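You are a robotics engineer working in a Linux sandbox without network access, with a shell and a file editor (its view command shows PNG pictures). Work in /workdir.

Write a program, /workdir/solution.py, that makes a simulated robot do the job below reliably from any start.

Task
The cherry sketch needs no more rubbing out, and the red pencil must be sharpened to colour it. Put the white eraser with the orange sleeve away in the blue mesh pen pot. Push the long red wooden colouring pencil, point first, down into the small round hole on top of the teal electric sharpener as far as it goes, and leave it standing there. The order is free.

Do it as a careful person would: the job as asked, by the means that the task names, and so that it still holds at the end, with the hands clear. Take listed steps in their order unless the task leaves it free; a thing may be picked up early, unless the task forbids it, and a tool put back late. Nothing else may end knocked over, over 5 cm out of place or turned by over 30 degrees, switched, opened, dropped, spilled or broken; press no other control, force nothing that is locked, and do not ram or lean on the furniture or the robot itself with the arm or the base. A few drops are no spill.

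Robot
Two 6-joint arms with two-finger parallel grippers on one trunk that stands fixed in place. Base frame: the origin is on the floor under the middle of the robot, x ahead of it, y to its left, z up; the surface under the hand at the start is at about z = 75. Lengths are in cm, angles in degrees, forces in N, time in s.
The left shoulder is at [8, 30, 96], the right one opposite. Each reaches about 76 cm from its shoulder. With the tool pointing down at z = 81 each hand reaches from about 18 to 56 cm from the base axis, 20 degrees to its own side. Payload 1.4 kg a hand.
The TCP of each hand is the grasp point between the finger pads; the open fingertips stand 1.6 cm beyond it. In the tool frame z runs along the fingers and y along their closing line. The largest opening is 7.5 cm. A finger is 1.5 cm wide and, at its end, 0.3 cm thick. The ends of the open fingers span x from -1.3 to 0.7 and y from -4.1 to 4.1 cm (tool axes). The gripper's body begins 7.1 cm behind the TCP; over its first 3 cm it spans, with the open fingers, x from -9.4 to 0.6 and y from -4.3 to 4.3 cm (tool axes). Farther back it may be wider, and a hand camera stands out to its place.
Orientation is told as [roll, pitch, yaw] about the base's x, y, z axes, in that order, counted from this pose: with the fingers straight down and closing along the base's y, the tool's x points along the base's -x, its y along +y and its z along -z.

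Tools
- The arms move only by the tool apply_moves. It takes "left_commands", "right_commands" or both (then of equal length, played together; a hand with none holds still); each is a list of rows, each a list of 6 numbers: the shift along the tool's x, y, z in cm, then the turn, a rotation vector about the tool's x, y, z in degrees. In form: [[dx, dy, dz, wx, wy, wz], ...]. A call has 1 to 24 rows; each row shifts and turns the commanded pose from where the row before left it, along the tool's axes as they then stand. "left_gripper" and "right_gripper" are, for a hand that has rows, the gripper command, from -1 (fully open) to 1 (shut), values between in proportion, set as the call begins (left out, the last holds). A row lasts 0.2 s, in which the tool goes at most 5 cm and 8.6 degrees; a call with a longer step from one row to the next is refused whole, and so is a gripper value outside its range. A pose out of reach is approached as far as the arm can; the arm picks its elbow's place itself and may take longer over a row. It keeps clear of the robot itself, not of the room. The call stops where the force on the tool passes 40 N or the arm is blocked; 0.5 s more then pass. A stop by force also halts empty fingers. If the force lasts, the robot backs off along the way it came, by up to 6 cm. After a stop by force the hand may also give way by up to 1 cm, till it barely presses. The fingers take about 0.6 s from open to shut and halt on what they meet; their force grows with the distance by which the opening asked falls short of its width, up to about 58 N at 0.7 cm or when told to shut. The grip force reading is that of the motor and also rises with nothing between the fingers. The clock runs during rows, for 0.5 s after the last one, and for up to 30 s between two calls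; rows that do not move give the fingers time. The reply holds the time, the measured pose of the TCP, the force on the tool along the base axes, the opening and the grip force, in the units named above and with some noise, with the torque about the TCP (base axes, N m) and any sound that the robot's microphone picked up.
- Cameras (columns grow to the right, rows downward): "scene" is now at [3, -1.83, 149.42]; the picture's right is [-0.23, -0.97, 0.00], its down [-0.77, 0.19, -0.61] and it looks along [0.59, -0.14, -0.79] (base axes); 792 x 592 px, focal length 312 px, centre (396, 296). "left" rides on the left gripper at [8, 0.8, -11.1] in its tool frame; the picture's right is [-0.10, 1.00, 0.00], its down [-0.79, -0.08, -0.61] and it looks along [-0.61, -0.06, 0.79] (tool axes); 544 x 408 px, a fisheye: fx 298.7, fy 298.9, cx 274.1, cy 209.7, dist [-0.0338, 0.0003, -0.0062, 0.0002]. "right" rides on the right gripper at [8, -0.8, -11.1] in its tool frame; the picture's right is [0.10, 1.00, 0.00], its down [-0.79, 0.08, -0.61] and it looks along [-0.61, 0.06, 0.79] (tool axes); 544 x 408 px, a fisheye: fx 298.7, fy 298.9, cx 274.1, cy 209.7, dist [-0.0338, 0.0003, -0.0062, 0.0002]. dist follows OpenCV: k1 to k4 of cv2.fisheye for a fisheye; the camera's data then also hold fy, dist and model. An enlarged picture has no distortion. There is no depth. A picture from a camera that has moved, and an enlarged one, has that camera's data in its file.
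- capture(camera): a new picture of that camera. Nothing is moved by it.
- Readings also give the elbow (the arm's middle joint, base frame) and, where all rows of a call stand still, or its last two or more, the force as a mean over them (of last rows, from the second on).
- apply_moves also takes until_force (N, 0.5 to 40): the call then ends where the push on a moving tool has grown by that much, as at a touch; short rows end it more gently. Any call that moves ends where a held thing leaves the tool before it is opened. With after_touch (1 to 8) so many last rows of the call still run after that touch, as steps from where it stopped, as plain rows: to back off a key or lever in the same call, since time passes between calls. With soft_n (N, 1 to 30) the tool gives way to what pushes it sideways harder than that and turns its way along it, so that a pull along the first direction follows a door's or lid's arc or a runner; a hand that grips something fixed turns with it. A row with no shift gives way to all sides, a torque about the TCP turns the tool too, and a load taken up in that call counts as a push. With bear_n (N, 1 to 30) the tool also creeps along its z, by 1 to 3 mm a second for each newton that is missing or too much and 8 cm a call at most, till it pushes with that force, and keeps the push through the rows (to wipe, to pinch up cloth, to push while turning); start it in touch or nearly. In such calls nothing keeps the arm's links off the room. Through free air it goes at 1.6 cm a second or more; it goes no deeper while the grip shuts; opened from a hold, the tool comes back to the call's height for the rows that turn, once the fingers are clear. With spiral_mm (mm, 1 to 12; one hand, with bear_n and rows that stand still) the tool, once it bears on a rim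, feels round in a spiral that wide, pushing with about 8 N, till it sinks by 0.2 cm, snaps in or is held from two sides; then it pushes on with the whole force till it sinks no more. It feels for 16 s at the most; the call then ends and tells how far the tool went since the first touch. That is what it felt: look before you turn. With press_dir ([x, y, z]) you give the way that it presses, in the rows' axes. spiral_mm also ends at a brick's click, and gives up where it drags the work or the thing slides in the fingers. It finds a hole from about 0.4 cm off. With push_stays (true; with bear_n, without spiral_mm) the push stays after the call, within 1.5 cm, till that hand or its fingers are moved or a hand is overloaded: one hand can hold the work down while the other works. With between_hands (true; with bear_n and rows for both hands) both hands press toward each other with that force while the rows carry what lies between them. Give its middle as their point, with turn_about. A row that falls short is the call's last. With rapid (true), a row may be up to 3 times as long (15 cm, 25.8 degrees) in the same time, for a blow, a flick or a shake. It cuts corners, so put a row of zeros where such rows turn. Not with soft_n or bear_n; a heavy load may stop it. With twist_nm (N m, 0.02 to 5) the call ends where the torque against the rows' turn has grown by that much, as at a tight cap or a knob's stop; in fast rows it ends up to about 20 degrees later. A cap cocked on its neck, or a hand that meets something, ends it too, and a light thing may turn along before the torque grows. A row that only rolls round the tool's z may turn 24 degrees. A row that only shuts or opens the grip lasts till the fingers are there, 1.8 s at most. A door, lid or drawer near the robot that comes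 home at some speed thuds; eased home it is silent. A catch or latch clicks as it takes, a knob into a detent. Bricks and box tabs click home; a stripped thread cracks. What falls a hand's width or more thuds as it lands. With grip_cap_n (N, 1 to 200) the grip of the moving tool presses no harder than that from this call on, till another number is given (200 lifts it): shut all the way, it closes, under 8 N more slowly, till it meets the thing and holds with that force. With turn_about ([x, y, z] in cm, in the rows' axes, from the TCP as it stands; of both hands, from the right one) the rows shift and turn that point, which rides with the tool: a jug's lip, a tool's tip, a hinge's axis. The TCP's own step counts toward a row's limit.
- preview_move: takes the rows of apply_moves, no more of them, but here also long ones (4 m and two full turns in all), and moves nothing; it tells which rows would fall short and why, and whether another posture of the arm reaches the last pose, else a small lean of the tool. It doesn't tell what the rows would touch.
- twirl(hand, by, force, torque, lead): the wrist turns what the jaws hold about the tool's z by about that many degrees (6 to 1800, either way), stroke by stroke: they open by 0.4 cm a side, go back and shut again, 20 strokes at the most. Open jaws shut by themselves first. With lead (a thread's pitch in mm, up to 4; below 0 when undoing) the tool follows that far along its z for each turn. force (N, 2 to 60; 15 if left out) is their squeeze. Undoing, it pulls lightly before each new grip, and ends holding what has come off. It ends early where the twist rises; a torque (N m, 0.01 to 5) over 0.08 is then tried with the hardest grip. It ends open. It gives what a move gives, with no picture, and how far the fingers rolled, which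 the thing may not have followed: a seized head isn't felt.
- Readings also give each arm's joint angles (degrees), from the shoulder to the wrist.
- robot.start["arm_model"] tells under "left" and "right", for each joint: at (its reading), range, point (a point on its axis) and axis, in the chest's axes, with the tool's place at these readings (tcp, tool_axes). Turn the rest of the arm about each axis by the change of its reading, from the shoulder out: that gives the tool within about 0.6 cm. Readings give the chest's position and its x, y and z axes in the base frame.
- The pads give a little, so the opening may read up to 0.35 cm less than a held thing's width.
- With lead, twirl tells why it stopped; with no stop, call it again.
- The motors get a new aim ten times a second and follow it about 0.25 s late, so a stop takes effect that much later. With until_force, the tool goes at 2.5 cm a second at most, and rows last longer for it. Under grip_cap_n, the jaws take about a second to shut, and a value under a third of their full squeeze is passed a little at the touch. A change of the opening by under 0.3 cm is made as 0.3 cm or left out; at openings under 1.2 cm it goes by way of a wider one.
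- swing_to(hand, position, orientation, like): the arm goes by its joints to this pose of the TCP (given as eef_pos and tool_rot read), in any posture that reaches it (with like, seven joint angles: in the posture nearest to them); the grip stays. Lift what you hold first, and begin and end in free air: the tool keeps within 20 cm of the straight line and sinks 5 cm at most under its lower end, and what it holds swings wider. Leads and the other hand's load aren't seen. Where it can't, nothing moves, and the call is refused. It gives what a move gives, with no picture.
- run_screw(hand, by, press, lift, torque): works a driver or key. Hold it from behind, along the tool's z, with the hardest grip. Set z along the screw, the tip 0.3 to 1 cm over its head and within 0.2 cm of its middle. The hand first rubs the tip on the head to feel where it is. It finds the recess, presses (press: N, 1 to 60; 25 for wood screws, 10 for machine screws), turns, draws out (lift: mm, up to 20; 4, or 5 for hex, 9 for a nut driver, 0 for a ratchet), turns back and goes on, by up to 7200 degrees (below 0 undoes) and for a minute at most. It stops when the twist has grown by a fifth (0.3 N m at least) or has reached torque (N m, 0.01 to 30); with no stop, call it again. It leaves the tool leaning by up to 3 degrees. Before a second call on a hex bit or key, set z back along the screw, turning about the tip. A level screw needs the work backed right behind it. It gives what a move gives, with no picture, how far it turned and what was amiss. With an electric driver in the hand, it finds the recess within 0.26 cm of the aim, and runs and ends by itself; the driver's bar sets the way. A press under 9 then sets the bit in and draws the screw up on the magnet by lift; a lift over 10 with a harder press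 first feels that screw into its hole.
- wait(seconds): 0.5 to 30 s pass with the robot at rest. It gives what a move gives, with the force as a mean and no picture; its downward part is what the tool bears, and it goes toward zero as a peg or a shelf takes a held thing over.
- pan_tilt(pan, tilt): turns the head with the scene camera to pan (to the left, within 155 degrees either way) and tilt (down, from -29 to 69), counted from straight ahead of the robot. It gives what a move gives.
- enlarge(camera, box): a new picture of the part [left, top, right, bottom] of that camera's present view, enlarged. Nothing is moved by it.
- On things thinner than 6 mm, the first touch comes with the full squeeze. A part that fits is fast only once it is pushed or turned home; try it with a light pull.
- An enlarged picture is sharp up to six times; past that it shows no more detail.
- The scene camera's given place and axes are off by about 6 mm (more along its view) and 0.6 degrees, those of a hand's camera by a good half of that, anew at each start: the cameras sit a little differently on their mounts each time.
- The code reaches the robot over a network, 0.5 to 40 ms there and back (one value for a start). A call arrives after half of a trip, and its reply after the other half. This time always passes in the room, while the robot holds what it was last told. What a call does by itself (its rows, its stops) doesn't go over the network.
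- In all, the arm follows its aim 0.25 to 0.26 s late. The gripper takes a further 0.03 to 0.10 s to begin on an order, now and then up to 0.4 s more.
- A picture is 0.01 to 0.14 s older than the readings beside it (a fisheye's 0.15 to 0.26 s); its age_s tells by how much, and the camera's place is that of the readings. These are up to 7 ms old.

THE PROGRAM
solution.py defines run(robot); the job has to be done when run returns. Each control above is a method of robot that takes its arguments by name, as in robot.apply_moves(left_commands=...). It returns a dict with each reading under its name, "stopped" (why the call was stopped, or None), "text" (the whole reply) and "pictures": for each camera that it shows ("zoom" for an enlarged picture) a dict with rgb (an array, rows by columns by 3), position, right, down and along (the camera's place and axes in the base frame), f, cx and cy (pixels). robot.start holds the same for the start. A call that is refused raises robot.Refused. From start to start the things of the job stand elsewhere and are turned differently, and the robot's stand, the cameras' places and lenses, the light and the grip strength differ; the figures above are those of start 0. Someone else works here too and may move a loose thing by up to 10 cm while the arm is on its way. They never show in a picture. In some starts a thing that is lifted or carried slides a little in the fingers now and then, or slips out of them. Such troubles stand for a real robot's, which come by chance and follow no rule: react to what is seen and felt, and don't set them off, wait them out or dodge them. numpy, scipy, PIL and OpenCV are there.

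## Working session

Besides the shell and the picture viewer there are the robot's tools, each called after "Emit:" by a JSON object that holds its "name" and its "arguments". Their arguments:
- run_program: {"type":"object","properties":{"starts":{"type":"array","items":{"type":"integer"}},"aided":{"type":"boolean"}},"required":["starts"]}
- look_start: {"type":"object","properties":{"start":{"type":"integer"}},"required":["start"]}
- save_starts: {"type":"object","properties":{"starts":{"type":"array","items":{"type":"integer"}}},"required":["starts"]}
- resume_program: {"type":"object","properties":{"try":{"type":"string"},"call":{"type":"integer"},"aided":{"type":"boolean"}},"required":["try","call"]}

Start 0 reads:
clock: 0.0
left_eef_pos: [39.75, 29.94, 88.48]
left_tool_rot: [0.3, -0.1, -0.7]
left_force: [-0.1, -1.0, -0.1]
left_wrist_torque: [0.0, 0.02, 0.0]
left_gripper_width: 7.51
left_grip_force: 0.1
left_joint angles: [0.3, 26.8, 0.0, 93.2, 59.9, 90.3, -0.4]
left_elbow: [19.9, 29.89, 119.61]
right_eef_pos: [39.35, -30.26, 88.45]
right_tool_rot: [-0.4, 0.8, 0.0]
right_force: [-0.2, -0.6, 0.3]
right_wrist_torque: [0.01, 0.04, 0.05]
right_gripper_width: 7.51
right_grip_force: 0.1
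right_joint angles: [-0.2, 26.8, 0.0, 93.4, 60.6, 90.4, -0.2]
right_elbow: [19.9, -30.09, 119.6]
chest position: [0.0, -0.01, 96.0]
chest axes: [[1.0, 0.0, 0.0], [0.0, 1.0, 0.0], [0.0, 0.0, 1.0]]
head pan, tilt: [-13.5, 52.5]
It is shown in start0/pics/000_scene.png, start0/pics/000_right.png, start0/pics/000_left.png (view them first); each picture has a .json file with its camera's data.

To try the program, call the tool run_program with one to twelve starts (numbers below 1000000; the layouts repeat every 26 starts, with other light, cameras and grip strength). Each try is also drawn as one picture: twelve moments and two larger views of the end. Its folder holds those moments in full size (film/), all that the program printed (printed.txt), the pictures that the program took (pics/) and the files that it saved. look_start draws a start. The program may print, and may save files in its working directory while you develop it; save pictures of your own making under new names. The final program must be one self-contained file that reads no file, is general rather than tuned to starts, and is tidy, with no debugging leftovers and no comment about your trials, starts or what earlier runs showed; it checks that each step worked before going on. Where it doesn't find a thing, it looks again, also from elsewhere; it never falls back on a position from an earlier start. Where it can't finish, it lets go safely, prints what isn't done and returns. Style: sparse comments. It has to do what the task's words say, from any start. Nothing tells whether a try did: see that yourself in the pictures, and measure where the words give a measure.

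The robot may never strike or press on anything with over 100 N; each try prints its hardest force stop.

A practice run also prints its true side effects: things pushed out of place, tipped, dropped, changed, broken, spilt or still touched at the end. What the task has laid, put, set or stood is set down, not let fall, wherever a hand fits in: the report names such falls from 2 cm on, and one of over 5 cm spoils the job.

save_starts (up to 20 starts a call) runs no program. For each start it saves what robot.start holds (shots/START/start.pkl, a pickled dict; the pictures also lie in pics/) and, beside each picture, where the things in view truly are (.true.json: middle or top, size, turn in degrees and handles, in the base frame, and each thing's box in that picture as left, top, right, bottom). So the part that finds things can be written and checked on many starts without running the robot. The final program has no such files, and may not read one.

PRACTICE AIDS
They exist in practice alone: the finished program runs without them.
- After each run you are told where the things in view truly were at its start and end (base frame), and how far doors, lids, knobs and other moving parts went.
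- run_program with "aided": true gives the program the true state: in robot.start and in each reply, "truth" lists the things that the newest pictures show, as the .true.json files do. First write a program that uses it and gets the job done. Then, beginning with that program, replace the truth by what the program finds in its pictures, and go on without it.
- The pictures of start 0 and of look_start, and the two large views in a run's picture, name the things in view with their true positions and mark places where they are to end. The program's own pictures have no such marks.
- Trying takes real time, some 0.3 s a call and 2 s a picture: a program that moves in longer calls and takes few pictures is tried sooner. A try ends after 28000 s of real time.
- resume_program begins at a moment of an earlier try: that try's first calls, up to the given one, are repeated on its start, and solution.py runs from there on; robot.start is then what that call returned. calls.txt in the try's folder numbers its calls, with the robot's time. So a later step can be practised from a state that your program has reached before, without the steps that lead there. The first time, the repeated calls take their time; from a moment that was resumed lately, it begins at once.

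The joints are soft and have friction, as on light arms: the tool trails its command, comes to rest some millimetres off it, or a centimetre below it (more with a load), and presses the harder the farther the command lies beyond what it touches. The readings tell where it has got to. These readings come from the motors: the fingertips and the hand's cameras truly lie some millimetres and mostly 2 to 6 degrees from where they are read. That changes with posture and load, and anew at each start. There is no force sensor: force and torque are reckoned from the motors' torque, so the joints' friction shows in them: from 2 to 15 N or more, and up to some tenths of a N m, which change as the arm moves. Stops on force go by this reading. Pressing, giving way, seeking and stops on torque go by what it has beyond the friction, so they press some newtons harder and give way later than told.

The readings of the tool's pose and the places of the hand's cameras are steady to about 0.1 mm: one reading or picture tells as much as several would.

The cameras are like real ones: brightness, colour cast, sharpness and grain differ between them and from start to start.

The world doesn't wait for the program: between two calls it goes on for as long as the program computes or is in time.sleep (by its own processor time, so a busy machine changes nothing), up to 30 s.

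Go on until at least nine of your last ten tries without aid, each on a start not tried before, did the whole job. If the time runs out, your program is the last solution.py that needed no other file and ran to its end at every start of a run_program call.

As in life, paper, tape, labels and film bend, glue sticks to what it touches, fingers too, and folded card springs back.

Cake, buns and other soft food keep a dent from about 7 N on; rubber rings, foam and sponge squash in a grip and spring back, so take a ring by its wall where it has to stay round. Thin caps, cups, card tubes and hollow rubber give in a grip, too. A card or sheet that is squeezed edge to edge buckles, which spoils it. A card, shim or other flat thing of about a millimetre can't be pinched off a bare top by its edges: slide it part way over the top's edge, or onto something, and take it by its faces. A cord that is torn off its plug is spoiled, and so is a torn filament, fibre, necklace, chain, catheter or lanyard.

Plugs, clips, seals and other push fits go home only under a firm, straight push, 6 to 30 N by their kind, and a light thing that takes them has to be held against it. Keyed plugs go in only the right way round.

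```bash
cd /workdir; ls -laR . | head -50; cat start0/pics/*.json; nproc; free -g; python3 -c "import cv2, numpy, scipy; print(cv2.__version__, numpy.__version__, scipy.__version__)"; pip list 2>/dev/null
```

```text
.:
total 16
drwxr-xr-x  4 agent agent 4096 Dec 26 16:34 .
drwxr-xr-x 22 root  root  4096 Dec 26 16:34 ..
drwxr-xr-x  2 agent agent 4096 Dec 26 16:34 pics
drwxr-xr-x  3 agent agent 4096 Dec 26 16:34 start0

./pics:
total 8
drwxr-xr-x 2 agent agent 4096 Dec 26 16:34 .
drwxr-xr-x 4 agent agent 4096 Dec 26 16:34 ..

./start0:
total 12
drwxr-xr-x 3 agent agent 4096 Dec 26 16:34 .
drwxr-xr-x 4 agent agent 4096 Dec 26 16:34 ..
drwxr-xr-x 2 agent agent 4096 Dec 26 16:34 pics

./start0/pics:
total 1336
drwxr-xr-x 2 agent agent   4096 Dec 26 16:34 .
drwxr-xr-x 3 agent agent   4096 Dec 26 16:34 ..
-rw-r--r-- 1 agent agent    273 Jan  1  1970 000_left.json
-rw-r--r-- 1 agent agent 294974 Jan  1  1970 000_left.png
-rw-r--r-- 1 agent agent    272 Jan  1  1970 000_right.json
-rw-r--r-- 1 agent agent 325096 Jan  1  1970 000_right.png
-rw-r--r-- 1 agent agent    195 Jan  1  1970 000_scene.json
-rw-r--r-- 1 agent agent 720563 Jan  1  1970 000_scene.png
{"position": [31.71, 30.71, 99.55], "right": [0.1077, 0.9942, 0.0048], "down": [0.7852, -0.0881, 0.6131], "along": [0.6098, -0.0623, -0.7901], "f": 298.7, "cx": 274.1, "cy": 209.7, "fy": 298.9, "dist": [-0.0338, 0.0003, -0.0062, 0.0002], "model": "fisheye", "age_s": 0.218}{"position": [31.4, -31.0, 99.65], "right": [-0.0986, 0.9951, -0.0062], "down": [0.7957, 0.0825, 0.6002], "along": [0.5977, 0.0543, -0.7998], "f": 298.7, "cx": 274.1, "cy": 209.7, "fy": 298.9, "dist": [-0.0338, 0.0003, -0.0062, 0.0002], "model": "fisheye", "age_s": 0.224}{"position": [3.0, -1.83, 149.42], "right": [-0.2337, -0.9723, 0.0], "down": [-0.7712, 0.1853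, -0.6091], "along": [0.5922, -0.1423, -0.7931], "f": 311.5, "cx": 396.0, "cy": 296.0, "age_s": 0.082}2
               total        used        free      shared  buff/cache   available
Mem:               3           0           3           0           0           3
Swap:              0           0           0
4.12.0 2.3.5 1.16.1
```

View /workdir/start0/pics/000_scene.png

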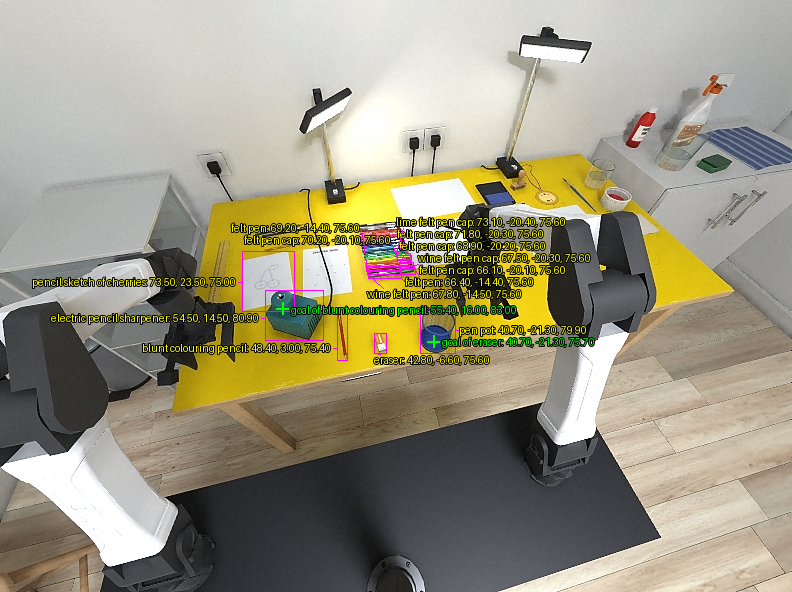

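View /workdir/start0/pics/000_right.png

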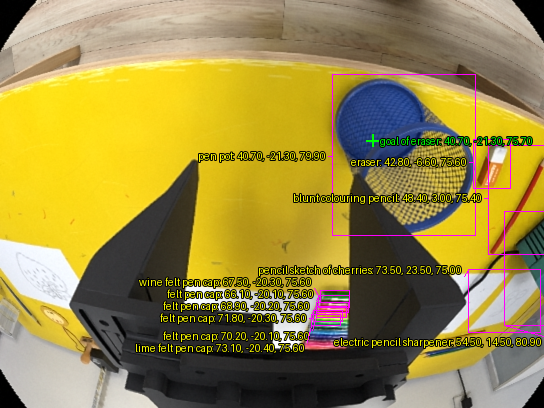

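View /workdir/start0/pics/000_left.png

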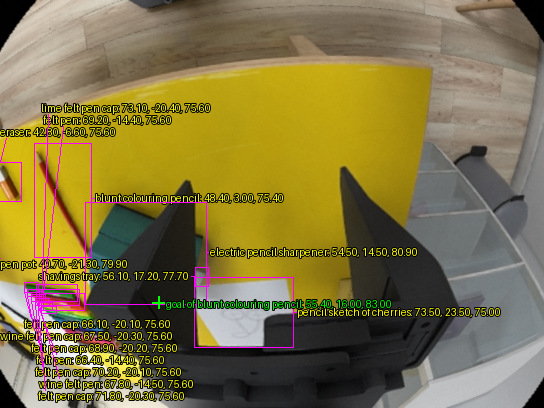

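Emit:
{"name": "save_starts", "arguments": {"starts": [0,1,2,3,4,5,6,7,8,9,10,11,12,13,14,15,16,17,18,19]}}

```text
shots/0: start.pkl, pics/000_scene.true.json, pics/000_right.true.json, pics/000_left.true.json
shots/1: start.pkl, pics/000_scene.true.json, pics/000_right.true.json, pics/000_left.true.json
shots/2: start.pkl, pics/000_scene.true.json, pics/000_right.true.json, pics/000_left.true.json
shots/3: start.pkl, pics/000_scene.true.json, pics/000_right.true.json, pics/000_left.true.json
shots/4: start.pkl, pics/000_scene.true.json, pics/000_right.true.json, pics/000_left.true.json
shots/5: start.pkl, pics/000_scene.true.json, pics/000_right.true.json, pics/000_left.true.json
shots/6: start.pkl, pics/000_scene.true.json, pics/000_right.true.json, pics/000_left.true.json
shots/7: start.pkl, pics/000_scene.true.json, pics/000_right.true.json, pics/000_left.true.json
shots/8: start.pkl, pics/000_scene.true.json, pics/000_right.true.json, pics/000_left.true.json
shots/9: start.pkl, pics/000_scene.true.json, pics/000_right.true.json, pics/000_left.true.json
shots/10: start.pkl, pics/000_scene.true.json, pics/000_right.true.json, pics/000_left.true.json
shots/11: start.pkl, pics/000_scene.true.json, pics/000_right.true.json, pics/000_left.true.json
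shots/12: start.pkl, pics/000_scene.true.json, pics/000_right.true.json, pics/000_left.true.json
shots/13: start.pkl, pics/000_scene.true.json, pics/000_right.true.json, pics/000_left.true.json
shots/14: start.pkl, pics/000_scene.true.json, pics/000_right.true.json, pics/000_left.true.json
shots/15: start.pkl, pics/000_scene.true.json, pics/000_right.true.json, pics/000_left.true.json
shots/16: start.pkl, pics/000_scene.true.json, pics/000_right.true.json, pics/000_left.true.json
shots/17: start.pkl, pics/000_scene.true.json, pics/000_right.true.json, pics/000_left.true.json
shots/18: start.pkl, pics/000_scene.true.json, pics/000_right.true.json, pics/000_left.true.json
shots/19: start.pkl, pics/000_scene.true.json, pics/000_right.true.json, pics/000_left.true.json
```

```bash
cd /workdir; cat shots/0/pics/000_scene.true.json; echo; ls shots/0/pics; python3 -c "
import pickle
d=pickle.load(open('shots/0/start.pkl','rb'))
for k,v in d.items():
    if k=='pictures':
        for c,p in v.items(): print(c,{a:(b if a!='rgb' else b.shape) for a,b in p.items()})
    else: print(k,repr(v))
"
```

```text
{"time_s": 0.0, "things": [{"name": "eraser", "centre": [42.8, -6.6, 75.6], "size": [5.0, 2.1, 1.2], "yaw": -176.0, "tilt": 0, "foot_top_z": [75.0, 76.2], "box": [374, 333, 386, 353]}, {"name": "pen pot", "centre": [40.7, -21.3, 79.9], "size": [8.0, 8.0, 9.8], "yaw": 81.0, "tilt": 0, "foot_top_z": [75.0, 84.8], "box": [420, 307, 455, 353]}, {"name": "blunt colouring pencil", "centre": [48.4, 3.0, 75.4], "size": [0.8, 0.7, 17.1], "yaw": -90.0, "tilt": 90, "foot_top_z": [75.0, 75.7], "box": [337, 307, 347, 360]}, {"name": "sharpener's mouth", "top": [55.4, 16.0, 83.0], "size": [1.0, 1.0], "yaw": 149.0}, {"name": "electric pencil sharpener", "centre": [54.5, 14.5, 80.9], "size": [8.4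, 11.0, 11.8], "yaw": 149.0, "tilt": 0, "foot_top_z": [75.0, 86.7], "box": [265, 290, 323, 340]}, {"name": "shavings tray", "centre": [56.1, 17.2, 77.7], "size": [6.9, 8.3, 3.8], "yaw": 149.0, "tilt": 0, "foot_top_z": [75.8, 79.6]}, {"name": "felt pen cap", "centre": [66.1, -20.1, 75.6], "size": [1.3, 1.3, 4.4], "yaw": -3.0, "tilt": 90, "foot_top_z": [75.0, 76.3], "box": [400, 268, 415, 274]}, {"name": "wine felt pen cap", "centre": [67.5, -20.3, 75.6], "size": [1.3, 1.3, 4.4], "yaw": 87.0, "tilt": 90, "foot_top_z": [75.0, 76.3], "box": [400, 265, 414, 269]}, {"name": "felt pen cap", "centre": [68.9, -20.2, 75.6], "size": [1.3, 1.3, 4.4], "yaw": -3.0, "tilt": 90, "foot_top_z": [75.0, 76.3], "box": [399, 262, 413, 266]}, {"name": "felt pen", "centre": [66.4, -14.4, 75.6], "size": [1.3, 1.3, 13.9], "yaw": -3.0, "tilt": 90, "foot_top_z": [75.0, 76.3], "box": [368, 270, 401, 278]}, {"name": "felt pen cap", "centre": [70.2, -20.1, 75.6], "size": [1.3, 1.3, 4.4], "yaw": -3.0, "tilt": 90, "foot_top_z": [74.7, 76.6], "box": [397, 259, 411, 263]}, {"name": "wine felt pen", "centre": [67.8, -14.5, 75.6], "size": [1.3, 1.3, 13.9], "yaw": 87.0, "tilt": 90, "foot_top_z": [75.0, 76.3], "box": [367, 266, 400, 274]}, {"name": "felt pen cap", "centre": [71.8, -20.3, 75.6], "size": [1.3, 1.3, 4.4], "yaw": -3.0, "tilt": 90, "foot_top_z": [75.0, 76.3], "box": [397, 255, 411, 260]}, {"name": "felt pen", "centre": [69.2, -14.4, 75.6], "size": [1.3, 1.3, 13.9], "yaw": -3.0, "tilt": 90, "foot_top_z": [75.0, 76.3], "box": [366, 263, 399, 271]}, {"name": "pencil sketch of cherries", "centre": [73.5, 23.5, 75.0], "corners": [[84.5, 16.9, 75.0], [83.5, 31.6, 75.0], [62.5, 30.1, 75.0], [63.5, 15.4, 75.0]], "top_z": 75.0, "own_corners": [[62.5, 30.1, 75.0], [63.5, 15.4, 75.0], [84.5, 16.9, 75.0], [83.5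, 31.6, 75.0]], "lies_open": 1.0, "box": [242, 251, 294, 311]}, {"name": "lime felt pen cap", "centre": [73.1, -20.4, 75.6], "size": [1.3, 1.3, 4.4], "yaw": -4.0, "tilt": 90, "foot_top_z": [75.0, 76.3], "box": [396, 253, 410, 257]}]}
000_left.json
000_left.png
000_left.true.json
000_right.json
000_right.png
000_right.true.json
000_scene.json
000_scene.png
000_scene.true.json
stopped None
text 'clock: 0.0\nleft_eef_pos: [39.75, 29.94, 88.48]\nleft_tool_rot: [0.3, -0.1, -0.7]\nleft_force: [-0.1, -1.0, -0.1]\nleft_wrist_torque: [0.0, 0.02, 0.0]\nleft_gripper_width: 7.51\nleft_grip_force: 0.1\nleft_joint angles: [0.3, 26.8, 0.0, 93.2, 59.9, 90.3, -0.4]\nleft_elbow: [19.9, 29.89, 119.61]\nright_eef_pos: [39.35, -30.26, 88.45]\nright_tool_rot: [-0.4, 0.8, 0.0]\nright_force: [-0.2, -0.6, 0.3]\nright_wrist_torque: [0.01, 0.04, 0.05]\nright_gripper_width: 7.51\nright_grip_force: 0.1\nright_joint angles: [-0.2, 26.8, 0.0, 93.4, 60.6, 90.4, -0.2]\nright_elbow: [19.9, -30.09, 119.6]\nchest position: [0.0, -0.01, 96.0]\nchest axes: [[1.0, 0.0, 0.0], [0.0, 1.0, 0.0], [0.0, 0.0, 1.0]]\nhead pan, tilt: [-13.5, 52.5]'
clock 0.0
left_eef_pos [39.75, 29.94, 88.48]
left_tool_rot [0.3, -0.1, -0.7]
left_force [-0.1, -1.0, -0.1]
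left_wrist_torque [0.0, 0.02, 0.0]
left_gripper_width 7.51
left_grip_force 0.1
left_joint angles [0.3, 26.8, 0.0, 93.2, 59.9, 90.3, -0.4]
left_elbow [19.9, 29.89, 119.61]
right_eef_pos [39.35, -30.26, 88.45]
right_tool_rot [-0.4, 0.8, 0.0]
right_force [-0.2, -0.6, 0.3]
right_wrist_torque [0.01, 0.04, 0.05]
right_gripper_width 7.51
right_grip_force 0.1
right_joint angles [-0.2, 26.8, 0.0, 93.4, 60.6, 90.4, -0.2]
right_elbow [19.9, -30.09, 119.6]
chest position [0.0, -0.01, 96.0]
chest axes [[1.0, 0.0, 0.0], [0.0, 1.0, 0.0], [0.0, 0.0, 1.0]]
head pan, tilt [-13.5, 52.5]
scene {'position': array([  3.  ,  -1.83, 149.42]), 'right': array([-0.2337, -0.9723,  0.    ]), 'down': array([-0.7712,  0.1853, -0.6091]), 'along': array([ 0.5922, -0.1423, -0.7931]), 'f': 311.5, 'cx': 396.0, 'cy': 296.0, 'age_s': 0.082, 'rgb': (592, 792, 3)}
right {'position': array([ 31.4 , -31.  ,  99.65]), 'right': array([-0.0986,  0.9951, -0.0062]), 'down': array([0.7957, 0.0825, 0.6002]), 'along': array([ 0.5977,  0.0543, -0.7998]), 'f': 298.7, 'cx': 274.1, 'cy': 209.7, 'fy': 298.9, 'dist': array([-0.0338,  0.0003, -0.0062,  0.0002]), 'model': 'fisheye', 'age_s': 0.224, 'rgb': (408, 544, 3)}
left {'position': array([31.71, 30.71, 99.55]), 'right': array([0.1077, 0.9942, 0.0048]), 'down': array([ 0.7852, -0.0881,  0.6131]), 'along': array([ 0.6098, -0.0623, -0.7901]), 'f': 298.7, 'cx': 274.1, 'cy': 209.7, 'fy': 298.9, 'dist': array([-0.0338,  0.0003, -0.0062,  0.0002]), 'model': 'fisheye', 'age_s': 0.218, 'rgb': (408, 544, 3)}
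arm_model {'left': {'at': [0.32, 26.77, 0.0, 93.23, 59.9, 90.35, -0.36], 'range': [[-148.0, 173.0], [-88.0, 118.0], [0.0, 0.0], [2.0, 175.0], [-88.0, 88.0], [2.0, 178.0], [-118.0, 118.0]], 'point': [[6.0, 30.0, -4.09], [8.0, 29.99, 0.0], [8.0, 29.99, 0.0], [19.89, 29.92, 23.57], [44.11, 29.79, 16.52], [48.07, 29.77, 9.12], [44.13, 29.81, 5.59]], 'axis': [[0.0, 0.0, -1.0], [0.0056, 1.0, 0.0], [0.0, 0.0, 0.0], [0.0056, 1.0, 0.0], [0.0056, 1.0, 0.0], [1.0, -0.0056, 0.0017], [-0.0018, -0.006, 1.0]], 'slides': [False, False, False, False, False, False, False], 'tcp': [39.75, 29.94, -7.52], 'tool_axes': [[-0.9999, 0.0118, -0.0017], [0.0118, 0.9999, 0.0061], [0.0018, 0.006, -1.0]]}, 'right': {'at': [-0.23, 26.81, 0.0, 93.41, 60.61, 90.35, -0.22], 'range': [[-148.0, 173.0], [-88.0, 118.0], [0.0, 0.0], [2.0, 175.0], [-88.0, 88.0], [2.0, 178.0], [-118.0, 118.0]], 'point': [[6.0, -30.0, -4.09], [8.0, -30.01, 0.0], [8.0, -30.01, 0.0], [19.91, -30.05, 23.56], [44.1, -30.15, 16.42], [47.94, -30.17, 8.96], [43.94, -30.18, 5.49]], 'axis': [[0.0, 0.0, 1.0], [0.0041, 1.0, 0.0], [0.0, 0.0, 0.0], [0.0041, 1.0, 0.0], [0.0041, 1.0, 0.0], [-0.9999, 0.0041, 0.0145], [-0.0146, -0.0061, -0.9999]], 'slides': [False, False, False, False, False, False, False], 'tcp': [39.35, -30.26, -7.55], 'tool_axes': [[-0.9999, 0.0002, 0.0146], [0.0001, 1.0, -0.0061], [-0.0146, -0.0061, -0.9999]]}}
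```

Emit:
{"name": "save_starts", "arguments": {"starts": [20,21,22,23,24,25,26,27,28,29,30,31,32,33,34,35,36,37,38,39]}}

```text
shots/20: start.pkl, pics/000_scene.true.json, pics/000_right.true.json, pics/000_left.true.json
shots/21: start.pkl, pics/000_scene.true.json, pics/000_right.true.json, pics/000_left.true.json
shots/22: start.pkl, pics/000_scene.true.json, pics/000_right.true.json, pics/000_left.true.json
shots/23: start.pkl, pics/000_scene.true.json, pics/000_right.true.json, pics/000_left.true.json
shots/24: start.pkl, pics/000_scene.true.json, pics/000_right.true.json, pics/000_left.true.json
shots/25: start.pkl, pics/000_scene.true.json, pics/000_right.true.json, pics/000_left.true.json
shots/26: start.pkl, pics/000_scene.true.json, pics/000_right.true.json, pics/000_left.true.json
shots/27: start.pkl, pics/000_scene.true.json, pics/000_right.true.json, pics/000_left.true.json
shots/28: start.pkl, pics/000_scene.true.json, pics/000_right.true.json, pics/000_left.true.json
shots/29: start.pkl, pics/000_scene.true.json, pics/000_right.true.json, pics/000_left.true.json
shots/30: start.pkl, pics/000_scene.true.json, pics/000_right.true.json, pics/000_left.true.json
shots/31: start.pkl, pics/000_scene.true.json, pics/000_right.true.json, pics/000_left.true.json
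shots/32: start.pkl, pics/000_scene.true.json, pics/000_right.true.json, pics/000_left.true.json
shots/33: start.pkl, pics/000_scene.true.json, pics/000_right.true.json, pics/000_left.true.json
shots/34: start.pkl, pics/000_scene.true.json, pics/000_right.true.json, pics/000_left.true.json
shots/35: start.pkl, pics/000_scene.true.json, pics/000_right.true.json, pics/000_left.true.json
shots/36: start.pkl, pics/000_scene.true.json, pics/000_right.true.json, pics/000_left.true.json
shots/37: start.pkl, pics/000_scene.true.json, pics/000_right.true.json, pics/000_left.true.json
shots/38: start.pkl, pics/000_scene.true.json, pics/000_right.true.json, pics/000_left.true.json
shots/39: start.pkl, pics/000_scene.true.json, pics/000_right.true.json, pics/000_left.true.json
```

```bash
cd /workdir; cat > tab.py <<'E'
import json,pickle,glob,sys
for s in range(40):
    T={}
    for c in ('left','right','scene'):
        for t in json.load(open(f'shots/{s}/pics/000_{c}.true.json'))['things']: T[t['name']]=t
    d=pickle.load(open(f'shots/{s}/start.pkl','rb'))
    print(s, d['head pan, tilt'], d['left_eef_pos'], d['right_eef_pos'],d['chest position'], round(d['pictures']['scene']['f']))
    for n in ('eraser','pen pot','blunt colouring pencil',"sharpener's mouth",'electric pencil sharpener'):
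        t=T.get(n)
        if t: print('    ',n,t.get('centre',t.get('top')),t['size'],t['yaw'],t.get('tilt'))
    if s<26: print('    ',[n for n in T if 'felt' not in n])
E
python3 tab.py
```

```text
0 [-13.5, 52.5] [39.75, 29.94, 88.48] [39.35, -30.26, 88.45] [0.0, -0.01, 96.0] 312
     eraser [42.8, -6.6, 75.6] [5.0, 2.1, 1.2] -176.0 0
     pen pot [40.7, -21.3, 79.9] [8.0, 8.0, 9.8] 81.0 0
     blunt colouring pencil [48.4, 3.0, 75.4] [0.8, 0.7, 17.1] -90.0 90
     sharpener's mouth [55.4, 16.0, 83.0] [1.0, 1.0] 149.0 None
     electric pencil sharpener [54.5, 14.5, 80.9] [8.4, 11.0, 11.8] 149.0 0
     ['eraser', 'pen pot', 'blunt colouring pencil', "sharpener's mouth", 'electric pencil sharpener', 'shavings tray', 'pencil sketch of cherries']
1 [-12.5, 50.4] [39.74, 30.28, 88.48] [39.73, -30.06, 88.29] [0.01, 0.01, 96.01] 367
     eraser [56.6, -15.0, 75.6] [5.0, 2.1, 1.2] 13.0 0
     pen pot [58.5, -30.5, 79.9] [8.0, 8.0, 9.8] 56.0 0
     blunt colouring pencil [53.4, 3.0, 75.4] [0.8, 0.7, 17.1] -90.0 90
     sharpener's mouth [61.8, 26.9, 83.0] [1.0, 1.0] 134.0 None
     electric pencil sharpener [60.5, 25.7, 80.9] [8.4, 11.0, 11.8] 134.0 0
     ['eraser', 'pen pot', 'blunt colouring pencil', "sharpener's mouth", 'electric pencil sharpener', 'pencil sketch of cherries']
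2 [-10.8, 51.0] [39.83, 30.3, 88.61] [39.74, -30.24, 88.49] [-0.01, -0.01, 96.01] 383
     eraser [53.9, -9.8, 75.6] [5.0, 2.1, 1.2] -139.0 0
     pen pot [48.3, -26.3, 79.9] [8.0, 8.0, 9.8] 13.0 0
     blunt colouring pencil [53.4, 3.0, 75.4] [0.8, 0.7, 17.1] -90.0 90
     sharpener's mouth [53.5, 15.4, 83.0] [1.0, 1.0] -151.0 None
     electric pencil sharpener [54.4, 13.8, 80.9] [8.4, 11.0, 11.8] -151.0 0
     ['eraser', 'pen pot', 'blunt colouring pencil', "sharpener's mouth", 'shavings tray', 'electric pencil sharpener', 'pencil sketch of cherries']
3 [3.5, 63.8] [39.72, 29.98, 88.53] [39.72, -29.87, 88.46] [-0.01, 0.02, 96.0] 300
     eraser [58.2, -17.5, 75.6] [5.0, 2.1, 1.2] 179.0 0
     pen pot [52.3, -27.9, 79.9] [8.0, 8.0, 9.8] -1.0 0
     blunt colouring pencil [48.4, -2.0, 75.4] [0.8, 0.7, 17.1] -90.0 90
     sharpener's mouth [45.8, 8.4, 83.0] [1.0, 1.0] -51.0 None
     electric pencil sharpener [47.2, 9.5, 80.9] [8.4, 11.0, 11.8] -51.0 0
     ['eraser', 'pen pot', 'blunt colouring pencil', "sharpener's mouth", 'electric pencil sharpener', 'shavings tray']
4 [4.8, 64.0] [39.77, 30.16, 88.57] [39.73, -29.98, 88.45] [-0.01, -0.03, 96.01] 384
     eraser [51.7, -4.0, 75.6] [5.0, 2.1, 1.2] -52.0 0
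     pen pot [51.9, -15.4, 79.9] [8.0, 8.0, 9.8] -35.0 0
     blunt colouring pencil [53.4, 8.0, 75.4] [0.8, 0.7, 17.1] -91.0 90
     sharpener's mouth [55.7, 26.2, 83.0] [1.0, 1.0] 69.0 None
     electric pencil sharpener [54.0, 26.9, 80.9] [8.4, 11.0, 11.8] 69.0 0
     ['eraser', 'pen pot', 'blunt colouring pencil', "sharpener's mouth", 'electric pencil sharpener', 'shavings tray', 'pencil sketch of cherries', 'left table drawer']
5 [7.1, 66.5] [39.78, 29.98, 88.55] [39.75, -30.25, 88.47] [0.01, 0.01, 96.0] 368
     eraser [65.4, -24.6, 75.6] [5.0, 2.1, 1.2] 130.0 0
     pen pot [50.4, -19.9, 79.9] [8.0, 8.0, 9.8] 169.0 0
     blunt colouring pencil [53.4, -2.0, 75.4] [0.8, 0.7, 17.1] -90.0 90
     sharpener's mouth [49.5, 17.2, 83.0] [1.0, 1.0] -94.0 None
     electric pencil sharpener [51.3, 17.1, 80.9] [8.4, 11.0, 11.8] -94.0 0
     ['eraser', 'pen pot', 'blunt colouring pencil', "sharpener's mouth", 'shavings tray', 'electric pencil sharpener']
6 [-3.3, 51.3] [39.79, 30.11, 88.59] [39.84, -30.21, 88.46] [0.01, -0.01, 96.0] 376
     eraser [51.0, -4.4, 75.6] [5.0, 2.1, 1.2] 38.0 0
     pen pot [42.8, -16.7, 79.9] [8.0, 8.0, 9.8] 101.0 0
     blunt colouring pencil [48.4, 3.0, 75.4] [0.8, 0.7, 17.1] -90.0 90
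     sharpener's mouth [57.4, 17.5, 83.0] [1.0, 1.0] 102.0 None
     electric pencil sharpener [55.6, 17.1, 80.9] [8.4, 11.0, 11.8] 102.0 0
     ['eraser', 'pen pot', 'blunt colouring pencil', "sharpener's mouth", 'electric pencil sharpener', 'pencil sketch of cherries']
7 [-2.3, 52.8] [39.9, 30.0, 88.54] [39.62, -30.29, 88.45] [-0.01, 0.0, 96.0] 326
     eraser [57.8, -8.0, 75.6] [5.0, 2.1, 1.2] 9.0 0
     pen pot [47.7, -21.7, 79.9] [8.0, 8.0, 9.8] 115.0 0
     blunt colouring pencil [48.4, -2.0, 75.4] [0.8, 0.7, 17.1] -90.0 90
     sharpener's mouth [42.8, 21.3, 83.0] [1.0, 1.0] -105.0 None
     electric pencil sharpener [44.5, 20.8, 80.9] [8.4, 11.0, 11.8] -105.0 0
     ['eraser', 'pen pot', 'blunt colouring pencil', "sharpener's mouth", 'electric pencil sharpener', 'shavings tray', 'pencil shaving']
8 [-19.4, 53.7] [39.98, 29.93, 88.56] [39.83, -30.21, 88.47] [0.02, 0.01, 96.01] 298
     eraser [48.6, -20.3, 75.6] [5.0, 2.1, 1.2] 154.0 0
     pen pot [62.4, -40.8, 79.9] [8.0, 8.0, 9.8] 139.0 0
     blunt colouring pencil [53.4, -2.0, 75.4] [0.8, 0.7, 17.1] -90.0 90
     sharpener's mouth [52.3, 17.4, 83.0] [1.0, 1.0] -64.0 None
     electric pencil sharpener [53.9, 18.2, 80.9] [8.4, 11.0, 11.8] -64.0 0
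     ['eraser', 'pen pot', 'blunt colouring pencil', "sharpener's mouth", 'electric pencil sharpener', 'shavings tray']
9 [8.5, 58.4] [39.76, 30.09, 88.54] [39.7, -30.3, 88.46] [0.0, -0.0, 96.01] 357
     eraser [62.5, -9.0, 75.6] [5.0, 2.1, 1.2] 61.0 0
     pen pot [51.5, -21.0, 79.9] [8.0, 8.0, 9.8] -73.0 0
     blunt colouring pencil [53.4, 8.0, 75.4] [0.8, 0.7, 17.1] -90.0 90
     sharpener's mouth [58.8, 23.4, 83.0] [1.0, 1.0] 48.0 None
     electric pencil sharpener [57.5, 24.6, 80.9] [8.4, 11.0, 11.8] 48.0 0
     ['eraser', 'pen pot', 'blunt colouring pencil', "sharpener's mouth", 'electric pencil sharpener', 'shavings tray', 'pencil sketch of cherries', 'left table drawer']
10 [-9.8, 58.7] [39.7, 30.23, 88.57] [39.78, -30.23, 88.45] [0.0, -0.01, 96.02] 404
     eraser [61.3, -25.2, 75.6] [5.0, 2.1, 1.2] -158.0 0
     pen pot [43.2, -30.6, 79.9] [8.0, 8.0, 9.8] -16.0 0
     blunt colouring pencil [48.4, -2.0, 75.4] [0.8, 0.7, 17.1] -90.0 90
     sharpener's mouth [51.3, 11.8, 83.0] [1.0, 1.0] 170.0 None
     electric pencil sharpener [51.0, 10.0, 80.9] [8.4, 11.0, 11.8] 170.0 0
     ['eraser', 'pen pot', 'blunt colouring pencil', "sharpener's mouth", 'shavings tray', 'electric pencil sharpener']
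11 [-6.8, 60.4] [39.81, 30.31, 88.89] [39.79, -29.92, 88.74] [-0.01, 0.01, 96.0] 409
     eraser [57.7, -6.7, 75.6] [5.0, 2.1, 1.2] 124.0 0
     pen pot [60.4, -21.4, 79.9] [8.0, 8.0, 9.8] 149.0 0
     blunt colouring pencil [53.4, 3.0, 75.4] [0.8, 0.7, 17.1] -90.0 90
     sharpener's mouth [58.6, 9.6, 83.0] [1.0, 1.0] -90.0 None
     electric pencil sharpener [60.4, 9.6, 80.9] [8.4, 11.0, 11.8] -90.0 0
     ['eraser', 'pen pot', 'blunt colouring pencil', "sharpener's mouth", 'shavings tray', 'electric pencil sharpener']
12 [1.7, 60.6] [39.78, 30.25, 88.6] [39.8, -30.27, 88.46] [0.0, 0.0, 96.0] 318
     eraser [50.3, -17.5, 75.6] [5.0, 2.1, 1.2] -98.0 0
     pen pot [50.1, -33.9, 79.9] [8.0, 8.0, 9.8] 98.0 0
     blunt colouring pencil [53.4, 3.0, 75.4] [0.8, 0.7, 17.1] -90.0 90
     sharpener's mouth [59.0, 20.5, 83.0] [1.0, 1.0] -179.0 None
     electric pencil sharpener [59.0, 18.7, 80.9] [8.4, 11.0, 11.8] -179.0 0
     ['eraser', 'pen pot', 'blunt colouring pencil', "sharpener's mouth", 'shavings tray', 'electric pencil sharpener', 'pencil sketch of cherries']
13 [-17.3, 53.5] [39.79, 30.13, 88.59] [39.83, -29.93, 88.45] [-0.0, -0.02, 96.0] 320
     eraser [68.0, -4.3, 75.6] [5.0, 2.1, 1.2] 173.0 0
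     pen pot [62.6, -38.6, 79.9] [8.0, 8.0, 9.8] -38.0 0
     blunt colouring pencil [53.4, 3.0, 75.4] [0.8, 0.7, 17.1] -90.0 90
     sharpener's mouth [46.4, 23.7, 83.0] [1.0, 1.0] -148.0 None
     electric pencil sharpener [47.3, 22.2, 80.9] [8.4, 11.0, 11.8] -148.0 0
     ['eraser', 'pen pot', 'blunt colouring pencil', "sharpener's mouth", 'electric pencil sharpener', 'shavings tray']
14 [6.5, 53.1] [39.92, 29.93, 88.55] [39.74, -29.97, 88.46] [0.01, 0.02, 96.0] 354
     eraser [54.2, -7.4, 75.6] [5.0, 2.1, 1.2] -22.0 0
     pen pot [47.0, -25.8, 79.9] [8.0, 8.0, 9.8] -112.0 0
     blunt colouring pencil [53.4, 3.0, 75.4] [0.8, 0.7, 17.1] -90.0 90
     sharpener's mouth [51.0, 20.6, 83.0] [1.0, 1.0] 32.0 None
     electric pencil sharpener [50.1, 22.1, 80.9] [8.4, 11.0, 11.8] 32.0 0
     ['eraser', 'pen pot', 'blunt colouring pencil', "sharpener's mouth", 'electric pencil sharpener', 'shavings tray', 'pencil sketch of cherries']
15 [0.2, 63.4] [39.62, 29.95, 88.55] [39.77, -30.26, 88.44] [0.02, -0.01, 95.99] 397
     eraser [51.5, -0.1, 75.6] [5.0, 2.1, 1.2] -128.0 0
     pen pot [48.1, -27.8, 79.9] [8.0, 8.0, 9.8] -82.0 0
     blunt colouring pencil [53.4, 8.0, 75.4] [0.8, 0.7, 17.1] -90.0 90
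     sharpener's mouth [59.0, 28.2, 83.0] [1.0, 1.0] -22.0 None
     electric pencil sharpener [59.7, 29.9, 80.9] [8.4, 11.0, 11.8] -22.0 0
     ['eraser', 'pen pot', 'blunt colouring pencil', "sharpener's mouth", 'electric pencil sharpener', 'shavings tray', 'pencil sketch of cherries', 'left table drawer']
16 [5.2, 56.0] [39.31, 29.91, 89.01] [39.48, -30.02, 88.47] [0.0, -0.0, 95.99] 392
     eraser [57.8, -0.8, 75.6] [5.0, 2.1, 1.2] -136.0 0
     pen pot [61.4, -10.0, 79.9] [8.0, 8.0, 9.8] -17.0 0
     blunt colouring pencil [53.4, 8.0, 75.4] [0.8, 0.7, 17.1] -90.0 90
     sharpener's mouth [52.7, 27.3, 83.0] [1.0, 1.0] 167.0 None
     electric pencil sharpener [52.3, 25.6, 80.9] [8.4, 11.0, 11.8] 167.0 0
     ['eraser', 'pen pot', 'blunt colouring pencil', "sharpener's mouth", 'electric pencil sharpener', 'shavings tray', 'pencil sketch of cherries', 'left table drawer']
17 [-12.5, 47.4] [39.63, 30.09, 89.52] [40.04, -30.0, 88.95] [-0.02, 0.0, 95.99] 346
     eraser [65.4, -9.1, 75.6] [5.0, 2.1, 1.2] 92.0 0
     pen pot [53.7, -21.7, 79.9] [8.0, 8.0, 9.8] 128.0 0
     blunt colouring pencil [53.4, -2.0, 75.4] [0.8, 0.7, 17.1] -90.0 90
     sharpener's mouth [56.5, 18.1, 83.0] [1.0, 1.0] -173.0 None
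     electric pencil sharpener [56.7, 16.3, 80.9] [8.4, 11.0, 11.8] -173.0 0
     ['eraser', 'pen pot', 'blunt colouring pencil', "sharpener's mouth", 'shavings tray', 'electric pencil sharpener']
18 [-1.9, 51.1] [39.85, 29.71, 88.52] [39.8, -30.27, 88.4] [-0.01, 0.01, 96.01] 398
     eraser [51.4, -9.1, 75.6] [5.0, 2.1, 1.2] -57.0 0
     pen pot [50.9, -22.2, 79.9] [8.0, 8.0, 9.8] -122.0 0
     blunt colouring pencil [48.4, 3.0, 75.4] [0.8, 0.7, 17.1] -90.0 90
     sharpener's mouth [49.7, 13.2, 83.0] [1.0, 1.0] 52.0 None
     electric pencil sharpener [48.3, 14.3, 80.9] [8.4, 11.0, 11.8] 52.0 0
     ['eraser', 'pen pot', 'blunt colouring pencil', "sharpener's mouth", 'electric pencil sharpener', 'shavings tray', 'pencil sketch of cherries']
19 [-15.3, 44.8] [39.9, 30.11, 88.58] [39.37, -29.99, 88.44] [-0.0, 0.0, 96.02] 338
     eraser [47.8, -11.3, 75.6] [5.0, 2.1, 1.2] 173.0 0
     pen pot [52.5, -31.3, 79.9] [8.0, 8.0, 9.8] 11.0 0
     blunt colouring pencil [48.4, -2.0, 75.4] [0.8, 0.7, 17.1] -90.0 90
     sharpener's mouth [53.9, 17.1, 83.0] [1.0, 1.0] 1.0 None
     electric pencil sharpener [53.9, 18.9, 80.9] [8.4, 11.0, 11.8] 1.0 0
     ['eraser', 'pen pot', 'blunt colouring pencil', "sharpener's mouth", 'electric pencil sharpener', 'shavings tray']
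20 [-1.7, 60.2] [39.34, 30.27, 89.05] [39.88, -30.27, 88.48] [-0.0, -0.02, 96.0] 313
     eraser [62.9, -13.5, 75.6] [5.0, 2.1, 1.2] 136.0 0
     pen pot [50.1, -32.4, 79.9] [8.0, 8.0, 9.8] -150.0 0
     blunt colouring pencil [53.4, 3.0, 75.4] [0.8, 0.7, 17.1] -90.0 90
     sharpener's mouth [56.8, 15.3, 83.0] [1.0, 1.0] -121.0 None
     electric pencil sharpener [58.3, 14.4, 80.9] [8.4, 11.0, 11.8] -121.0 0
     ['eraser', 'pen pot', 'blunt colouring pencil', "sharpener's mouth", 'shavings tray', 'electric pencil sharpener']
21 [-12.1, 50.7] [39.86, 30.32, 88.47] [39.63, -29.96, 88.43] [-0.0, -0.03, 96.0] 401
     eraser [52.1, 1.1, 75.6] [5.0, 2.1, 1.2] -30.0 0
     pen pot [42.1, -26.1, 79.9] [8.0, 8.0, 9.8] -155.0 0
     blunt colouring pencil [48.4, 8.0, 75.4] [0.8, 0.7, 17.1] -90.0 90
     sharpener's mouth [54.4, 18.0, 83.0] [1.0, 1.0] 175.0 None
     electric pencil sharpener [54.2, 16.2, 80.9] [8.4, 11.0, 11.8] 175.0 0
     ['eraser', 'pen pot', 'blunt colouring pencil', "sharpener's mouth", 'shavings tray', 'electric pencil sharpener', 'pencil sketch of cherries']
22 [-0.8, 58.6] [39.36, 29.96, 89.07] [39.81, -30.15, 88.45] [-0.01, -0.01, 96.0] 335
     eraser [51.8, -10.3, 75.6] [5.0, 2.1, 1.2] 134.0 0
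     pen pot [55.0, -20.1, 79.9] [8.0, 8.0, 9.8] 126.0 0
     blunt colouring pencil [53.4, 3.0, 75.4] [0.8, 0.7, 17.1] -90.0 90
     sharpener's mouth [48.9, 26.0, 83.0] [1.0, 1.0] 139.0 None
     electric pencil sharpener [47.7, 24.7, 80.9] [8.4, 11.0, 11.8] 139.0 0
     ['eraser', 'pen pot', 'blunt colouring pencil', "sharpener's mouth", 'electric pencil sharpener', 'pencil sketch of cherries']
23 [-18.2, 58.0] [39.64, 30.02, 88.59] [39.82, -29.96, 88.46] [-0.01, -0.0, 96.01] 386
     eraser [55.4, -11.8, 75.6] [5.0, 2.1, 1.2] 85.0 0
     pen pot [61.5, -21.9, 79.9] [8.0, 8.0, 9.8] -130.0 0
     blunt colouring pencil [53.4, 3.0, 75.4] [0.8, 0.7, 17.1] -90.0 90
     sharpener's mouth [53.4, 12.8, 83.0] [1.0, 1.0] 74.0 None
     electric pencil sharpener [51.7, 13.3, 80.9] [8.4, 11.0, 11.8] 74.0 0
     ['eraser', 'pen pot', 'blunt colouring pencil', "sharpener's mouth", 'electric pencil sharpener', 'shavings tray']
24 [-14.5, 59.4] [39.62, 30.35, 88.97] [39.75, -30.24, 88.45] [-0.02, 0.02, 96.01] 368
     eraser [52.0, -8.5, 75.6] [5.0, 2.1, 1.2] -128.0 0
     pen pot [55.5, -37.7, 79.9] [8.0, 8.0, 9.8] 27.0 0
     blunt colouring pencil [48.4, 3.0, 75.4] [0.8, 0.7, 17.1] -90.0 90
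     sharpener's mouth [54.8, 19.7, 83.0] [1.0, 1.0] -8.0 None
     electric pencil sharpener [55.0, 21.5, 80.9] [8.4, 11.0, 11.8] -8.0 0
     ['eraser', 'pen pot', 'blunt colouring pencil', "sharpener's mouth", 'electric pencil sharpener', 'shavings tray', 'pencil sketch of cherries']
25 [-5.6, 56.1] [39.64, 29.72, 88.53] [39.73, -29.97, 88.46] [-0.01, -0.0, 96.0] 306
     eraser [54.7, -9.1, 75.6] [5.0, 2.1, 1.2] -155.0 0
     pen pot [50.6, -29.2, 79.9] [8.0, 8.0, 9.8] 40.0 0
     blunt colouring pencil [53.4, 3.0, 75.4] [0.8, 0.7, 17.1] -90.0 90
     sharpener's mouth [57.8, 13.6, 83.0] [1.0, 1.0] -49.0 None
     electric pencil sharpener [59.1, 14.8, 80.9] [8.4, 11.0, 11.8] -49.0 0
     ['eraser', 'pen pot', 'blunt colouring pencil', "sharpener's mouth", 'electric pencil sharpener', 'shavings tray']
26 [-4.8, 63.4] [39.75, 30.22, 88.45] [39.37, -29.99, 88.45] [0.01, -0.01, 96.0] 405
     eraser [42.8, -6.6, 75.6] [5.0, 2.1, 1.2] -176.0 0
     pen pot [40.7, -21.3, 79.9] [8.0, 8.0, 9.8] 81.0 0
     blunt colouring pencil [48.4, 3.0, 75.4] [0.8, 0.7, 17.1] -90.0 90
     sharpener's mouth [55.4, 16.0, 83.0] [1.0, 1.0] 149.0 None
     electric pencil sharpener [54.5, 14.5, 80.9] [8.4, 11.0, 11.8] 149.0 0
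27 [3.9, 58.2] [39.75, 30.11, 88.47] [39.81, -29.97, 88.39] [-0.01, -0.0, 96.0] 298
     eraser [56.6, -15.0, 75.6] [5.0, 2.1, 1.2] 13.0 0
     pen pot [58.5, -30.5, 79.9] [8.0, 8.0, 9.8] 56.0 0
     blunt colouring pencil [53.4, 3.0, 75.4] [0.8, 0.7, 17.1] -90.0 90
     sharpener's mouth [61.8, 26.9, 83.0] [1.0, 1.0] 134.0 None
     electric pencil sharpener [60.5, 25.7, 80.9] [8.4, 11.0, 11.8] 134.0 0
28 [-2.5, 45.6] [39.87, 29.95, 88.57] [39.75, -30.25, 88.47] [-0.01, 0.0, 96.0] 322
     eraser [53.9, -9.8, 75.6] [5.0, 2.1, 1.2] -139.0 0
     pen pot [48.3, -26.3, 79.9] [8.0, 8.0, 9.8] 13.0 0
     blunt colouring pencil [53.4, 3.0, 75.4] [0.8, 0.7, 17.1] -90.0 90
     sharpener's mouth [53.5, 15.4, 83.0] [1.0, 1.0] -151.0 None
     electric pencil sharpener [54.4, 13.8, 80.9] [8.4, 11.0, 11.8] -151.0 0
29 [-3.5, 53.6] [39.68, 29.93, 88.54] [39.69, -29.85, 88.44] [-0.01, -0.02, 96.0] 356
     eraser [58.2, -17.5, 75.6] [5.0, 2.1, 1.2] 179.0 0
     pen pot [52.3, -27.9, 79.9] [8.0, 8.0, 9.8] -1.0 0
     blunt colouring pencil [48.4, -2.0, 75.4] [0.8, 0.7, 17.1] -90.0 90
     sharpener's mouth [45.8, 8.4, 83.0] [1.0, 1.0] -51.0 None
     electric pencil sharpener [47.2, 9.5, 80.9] [8.4, 11.0, 11.8] -51.0 0
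30 [10.4, 59.1] [39.75, 30.0, 88.55] [39.71, -30.27, 88.45] [0.0, 0.01, 96.01] 384
     eraser [51.7, -4.0, 75.6] [5.0, 2.1, 1.2] -52.0 0
     pen pot [51.9, -15.4, 79.9] [8.0, 8.0, 9.8] -35.0 0
     blunt colouring pencil [53.4, 8.0, 75.4] [0.8, 0.7, 17.1] -91.0 90
     sharpener's mouth [55.7, 26.2, 83.0] [1.0, 1.0] 69.0 None
     electric pencil sharpener [54.0, 26.9, 80.9] [8.4, 11.0, 11.8] 69.0 0
31 [-1.5, 66.2] [39.8, 29.98, 88.57] [39.72, -30.26, 88.46] [0.02, 0.0, 96.0] 324
     eraser [65.4, -24.6, 75.6] [5.0, 2.1, 1.2] 130.0 0
     pen pot [50.4, -19.9, 79.9] [8.0, 8.0, 9.8] 169.0 0
     blunt colouring pencil [53.4, -2.0, 75.4] [0.8, 0.7, 17.1] -90.0 90
     sharpener's mouth [49.5, 17.2, 83.0] [1.0, 1.0] -94.0 None
     electric pencil sharpener [51.3, 17.1, 80.9] [8.4, 11.0, 11.8] -94.0 0
32 [-12.3, 48.5] [39.78, 30.06, 88.57] [39.87, -29.98, 88.45] [-0.01, 0.01, 95.98] 308
     eraser [51.0, -4.4, 75.6] [5.0, 2.1, 1.2] 38.0 0
     pen pot [42.8, -16.7, 79.9] [8.0, 8.0, 9.8] 101.0 0
     blunt colouring pencil [48.4, 3.0, 75.4] [0.8, 0.7, 17.1] -90.0 90
     sharpener's mouth [57.4, 17.5, 83.0] [1.0, 1.0] 102.0 None
     electric pencil sharpener [55.6, 17.1, 80.9] [8.4, 11.0, 11.8] 102.0 0
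33 [9.2, 63.0] [39.87, 29.81, 88.5] [39.63, -29.96, 88.44] [-0.0, -0.0, 96.0] 345
     eraser [57.8, -8.0, 75.6] [5.0, 2.1, 1.2] 9.0 0
     pen pot [47.7, -21.7, 79.9] [8.0, 8.0, 9.8] 115.0 0
     blunt colouring pencil [48.4, -2.0, 75.4] [0.8, 0.7, 17.1] -90.0 90
     sharpener's mouth [42.8, 21.3, 83.0] [1.0, 1.0] -105.0 None
     electric pencil sharpener [44.5, 20.8, 80.9] [8.4, 11.0, 11.8] -105.0 0
34 [-0.8, 44.5] [40.01, 29.85, 88.55] [39.84, -29.97, 88.44] [-0.02, -0.0, 96.0] 363
     eraser [48.6, -20.3, 75.6] [5.0, 2.1, 1.2] 154.0 0
     pen pot [62.4, -40.8, 79.9] [8.0, 8.0, 9.8] 139.0 0
     blunt colouring pencil [53.4, -2.0, 75.4] [0.8, 0.7, 17.1] -90.0 90
     sharpener's mouth [52.3, 17.4, 83.0] [1.0, 1.0] -64.0 None
     electric pencil sharpener [53.9, 18.2, 80.9] [8.4, 11.0, 11.8] -64.0 0
35 [11.8, 56.2] [39.73, 30.09, 88.53] [39.71, -29.99, 88.46] [-0.0, 0.01, 96.01] 364
     eraser [62.5, -9.0, 75.6] [5.0, 2.1, 1.2] 61.0 0
     pen pot [51.5, -21.0, 79.9] [8.0, 8.0, 9.8] -73.0 0
     blunt colouring pencil [53.4, 8.0, 75.4] [0.8, 0.7, 17.1] -90.0 90
     sharpener's mouth [58.8, 23.4, 83.0] [1.0, 1.0] 48.0 None
     electric pencil sharpener [57.5, 24.6, 80.9] [8.4, 11.0, 11.8] 48.0 0
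36 [-0.1, 62.2] [39.72, 29.97, 88.56] [39.77, -30.25, 88.48] [0.01, 0.0, 96.02] 314
     eraser [61.3, -25.2, 75.6] [5.0, 2.1, 1.2] -158.0 0
     pen pot [43.2, -30.6, 79.9] [8.0, 8.0, 9.8] -16.0 0
     blunt colouring pencil [48.4, -2.0, 75.4] [0.8, 0.7, 17.1] -90.0 90
     sharpener's mouth [51.3, 11.8, 83.0] [1.0, 1.0] 170.0 None
     electric pencil sharpener [51.0, 10.0, 80.9] [8.4, 11.0, 11.8] 170.0 0
37 [-13.9, 46.9] [39.88, 30.27, 88.94] [39.79, -29.91, 88.73] [0.01, 0.01, 96.0] 357
     eraser [57.7, -6.7, 75.6] [5.0, 2.1, 1.2] 124.0 0
     pen pot [60.4, -21.4, 79.9] [8.0, 8.0, 9.8] 149.0 0
     blunt colouring pencil [53.4, 3.0, 75.4] [0.8, 0.7, 17.1] -90.0 90
     sharpener's mouth [58.6, 9.6, 83.0] [1.0, 1.0] -90.0 None
     electric pencil sharpener [60.4, 9.6, 80.9] [8.4, 11.0, 11.8] -90.0 0
38 [0.4, 58.4] [39.77, 29.96, 88.56] [39.8, -29.99, 88.47] [-0.02, -0.0, 96.0] 330
     eraser [50.3, -17.5, 75.6] [5.0, 2.1, 1.2] -98.0 0
     pen pot [50.1, -33.9, 79.9] [8.0, 8.0, 9.8] 98.0 0
     blunt colouring pencil [53.4, 3.0, 75.4] [0.8, 0.7, 17.1] -90.0 90
     sharpener's mouth [59.0, 20.5, 83.0] [1.0, 1.0] -179.0 None
     electric pencil sharpener [59.0, 18.7, 80.9] [8.4, 11.0, 11.8] -179.0 0
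39 [-0.9, 45.5] [39.76, 30.17, 88.58] [39.81, -29.91, 88.45] [-0.01, 0.03, 96.0] 346
     eraser [68.0, -4.3, 75.6] [5.0, 2.1, 1.2] 173.0 0
     pen pot [62.6, -38.6, 79.9] [8.0, 8.0, 9.8] -38.0 0
     blunt colouring pencil [53.4, 3.0, 75.4] [0.8, 0.7, 17.1] -90.0 90
     sharpener's mouth [46.4, 23.7, 83.0] [1.0, 1.0] -148.0 None
     electric pencil sharpener [47.3, 22.2, 80.9] [8.4, 11.0, 11.8] -148.0 0
```

```bash
cd /workdir; mkdir -p v; cat > mont.py <<'E'
import cv2,numpy as np,sys
def mont(files,cols,out,scale=1.0,labels=None):
    ims=[cv2.imread(f) if isinstance(f,str) else f for f in files]
    ims=[cv2.resize(i,None,fx=scale,fy=scale,interpolation=cv2.INTER_AREA if scale<1 else cv2.INTER_CUBIC) for i in ims]
    h=max(i.shape[0] for i in ims);w=max(i.shape[1] for i in ims)
    rows=-(-len(ims)//cols)
    M=np.zeros((rows*h,cols*w,3),np.uint8)
    for k,i in enumerate(ims):
        M[k//cols*h:k//cols*h+i.shape[0],k%cols*w:k%cols*w+i.shape[1]]=i
        if labels: cv2.putText(M,str(labels[k]),(k%cols*w+3,k//cols*h+14),0,0.5,(255,0,255),1)
    cv2.imwrite(out,M)
if __name__=='__main__':
    mont(sys.argv[4:],int(sys.argv[2]),sys.argv[1],float(sys.argv[3]),[f.split('/')[-1][:-4] for f in sys.argv[4:]])
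E
python3 -c "
from mont import *
mont([f'shots/{s}/pics/000_scene.png' for s in range(1,7)],2,'v/m1.png',1,list(range(1,7)))
mont([f'shots/{s}/pics/000_scene.png' for s in range(7,27)],4,'v/m2.png',0.6,list(range(7,27)))
"
```

```text
(no output)
```

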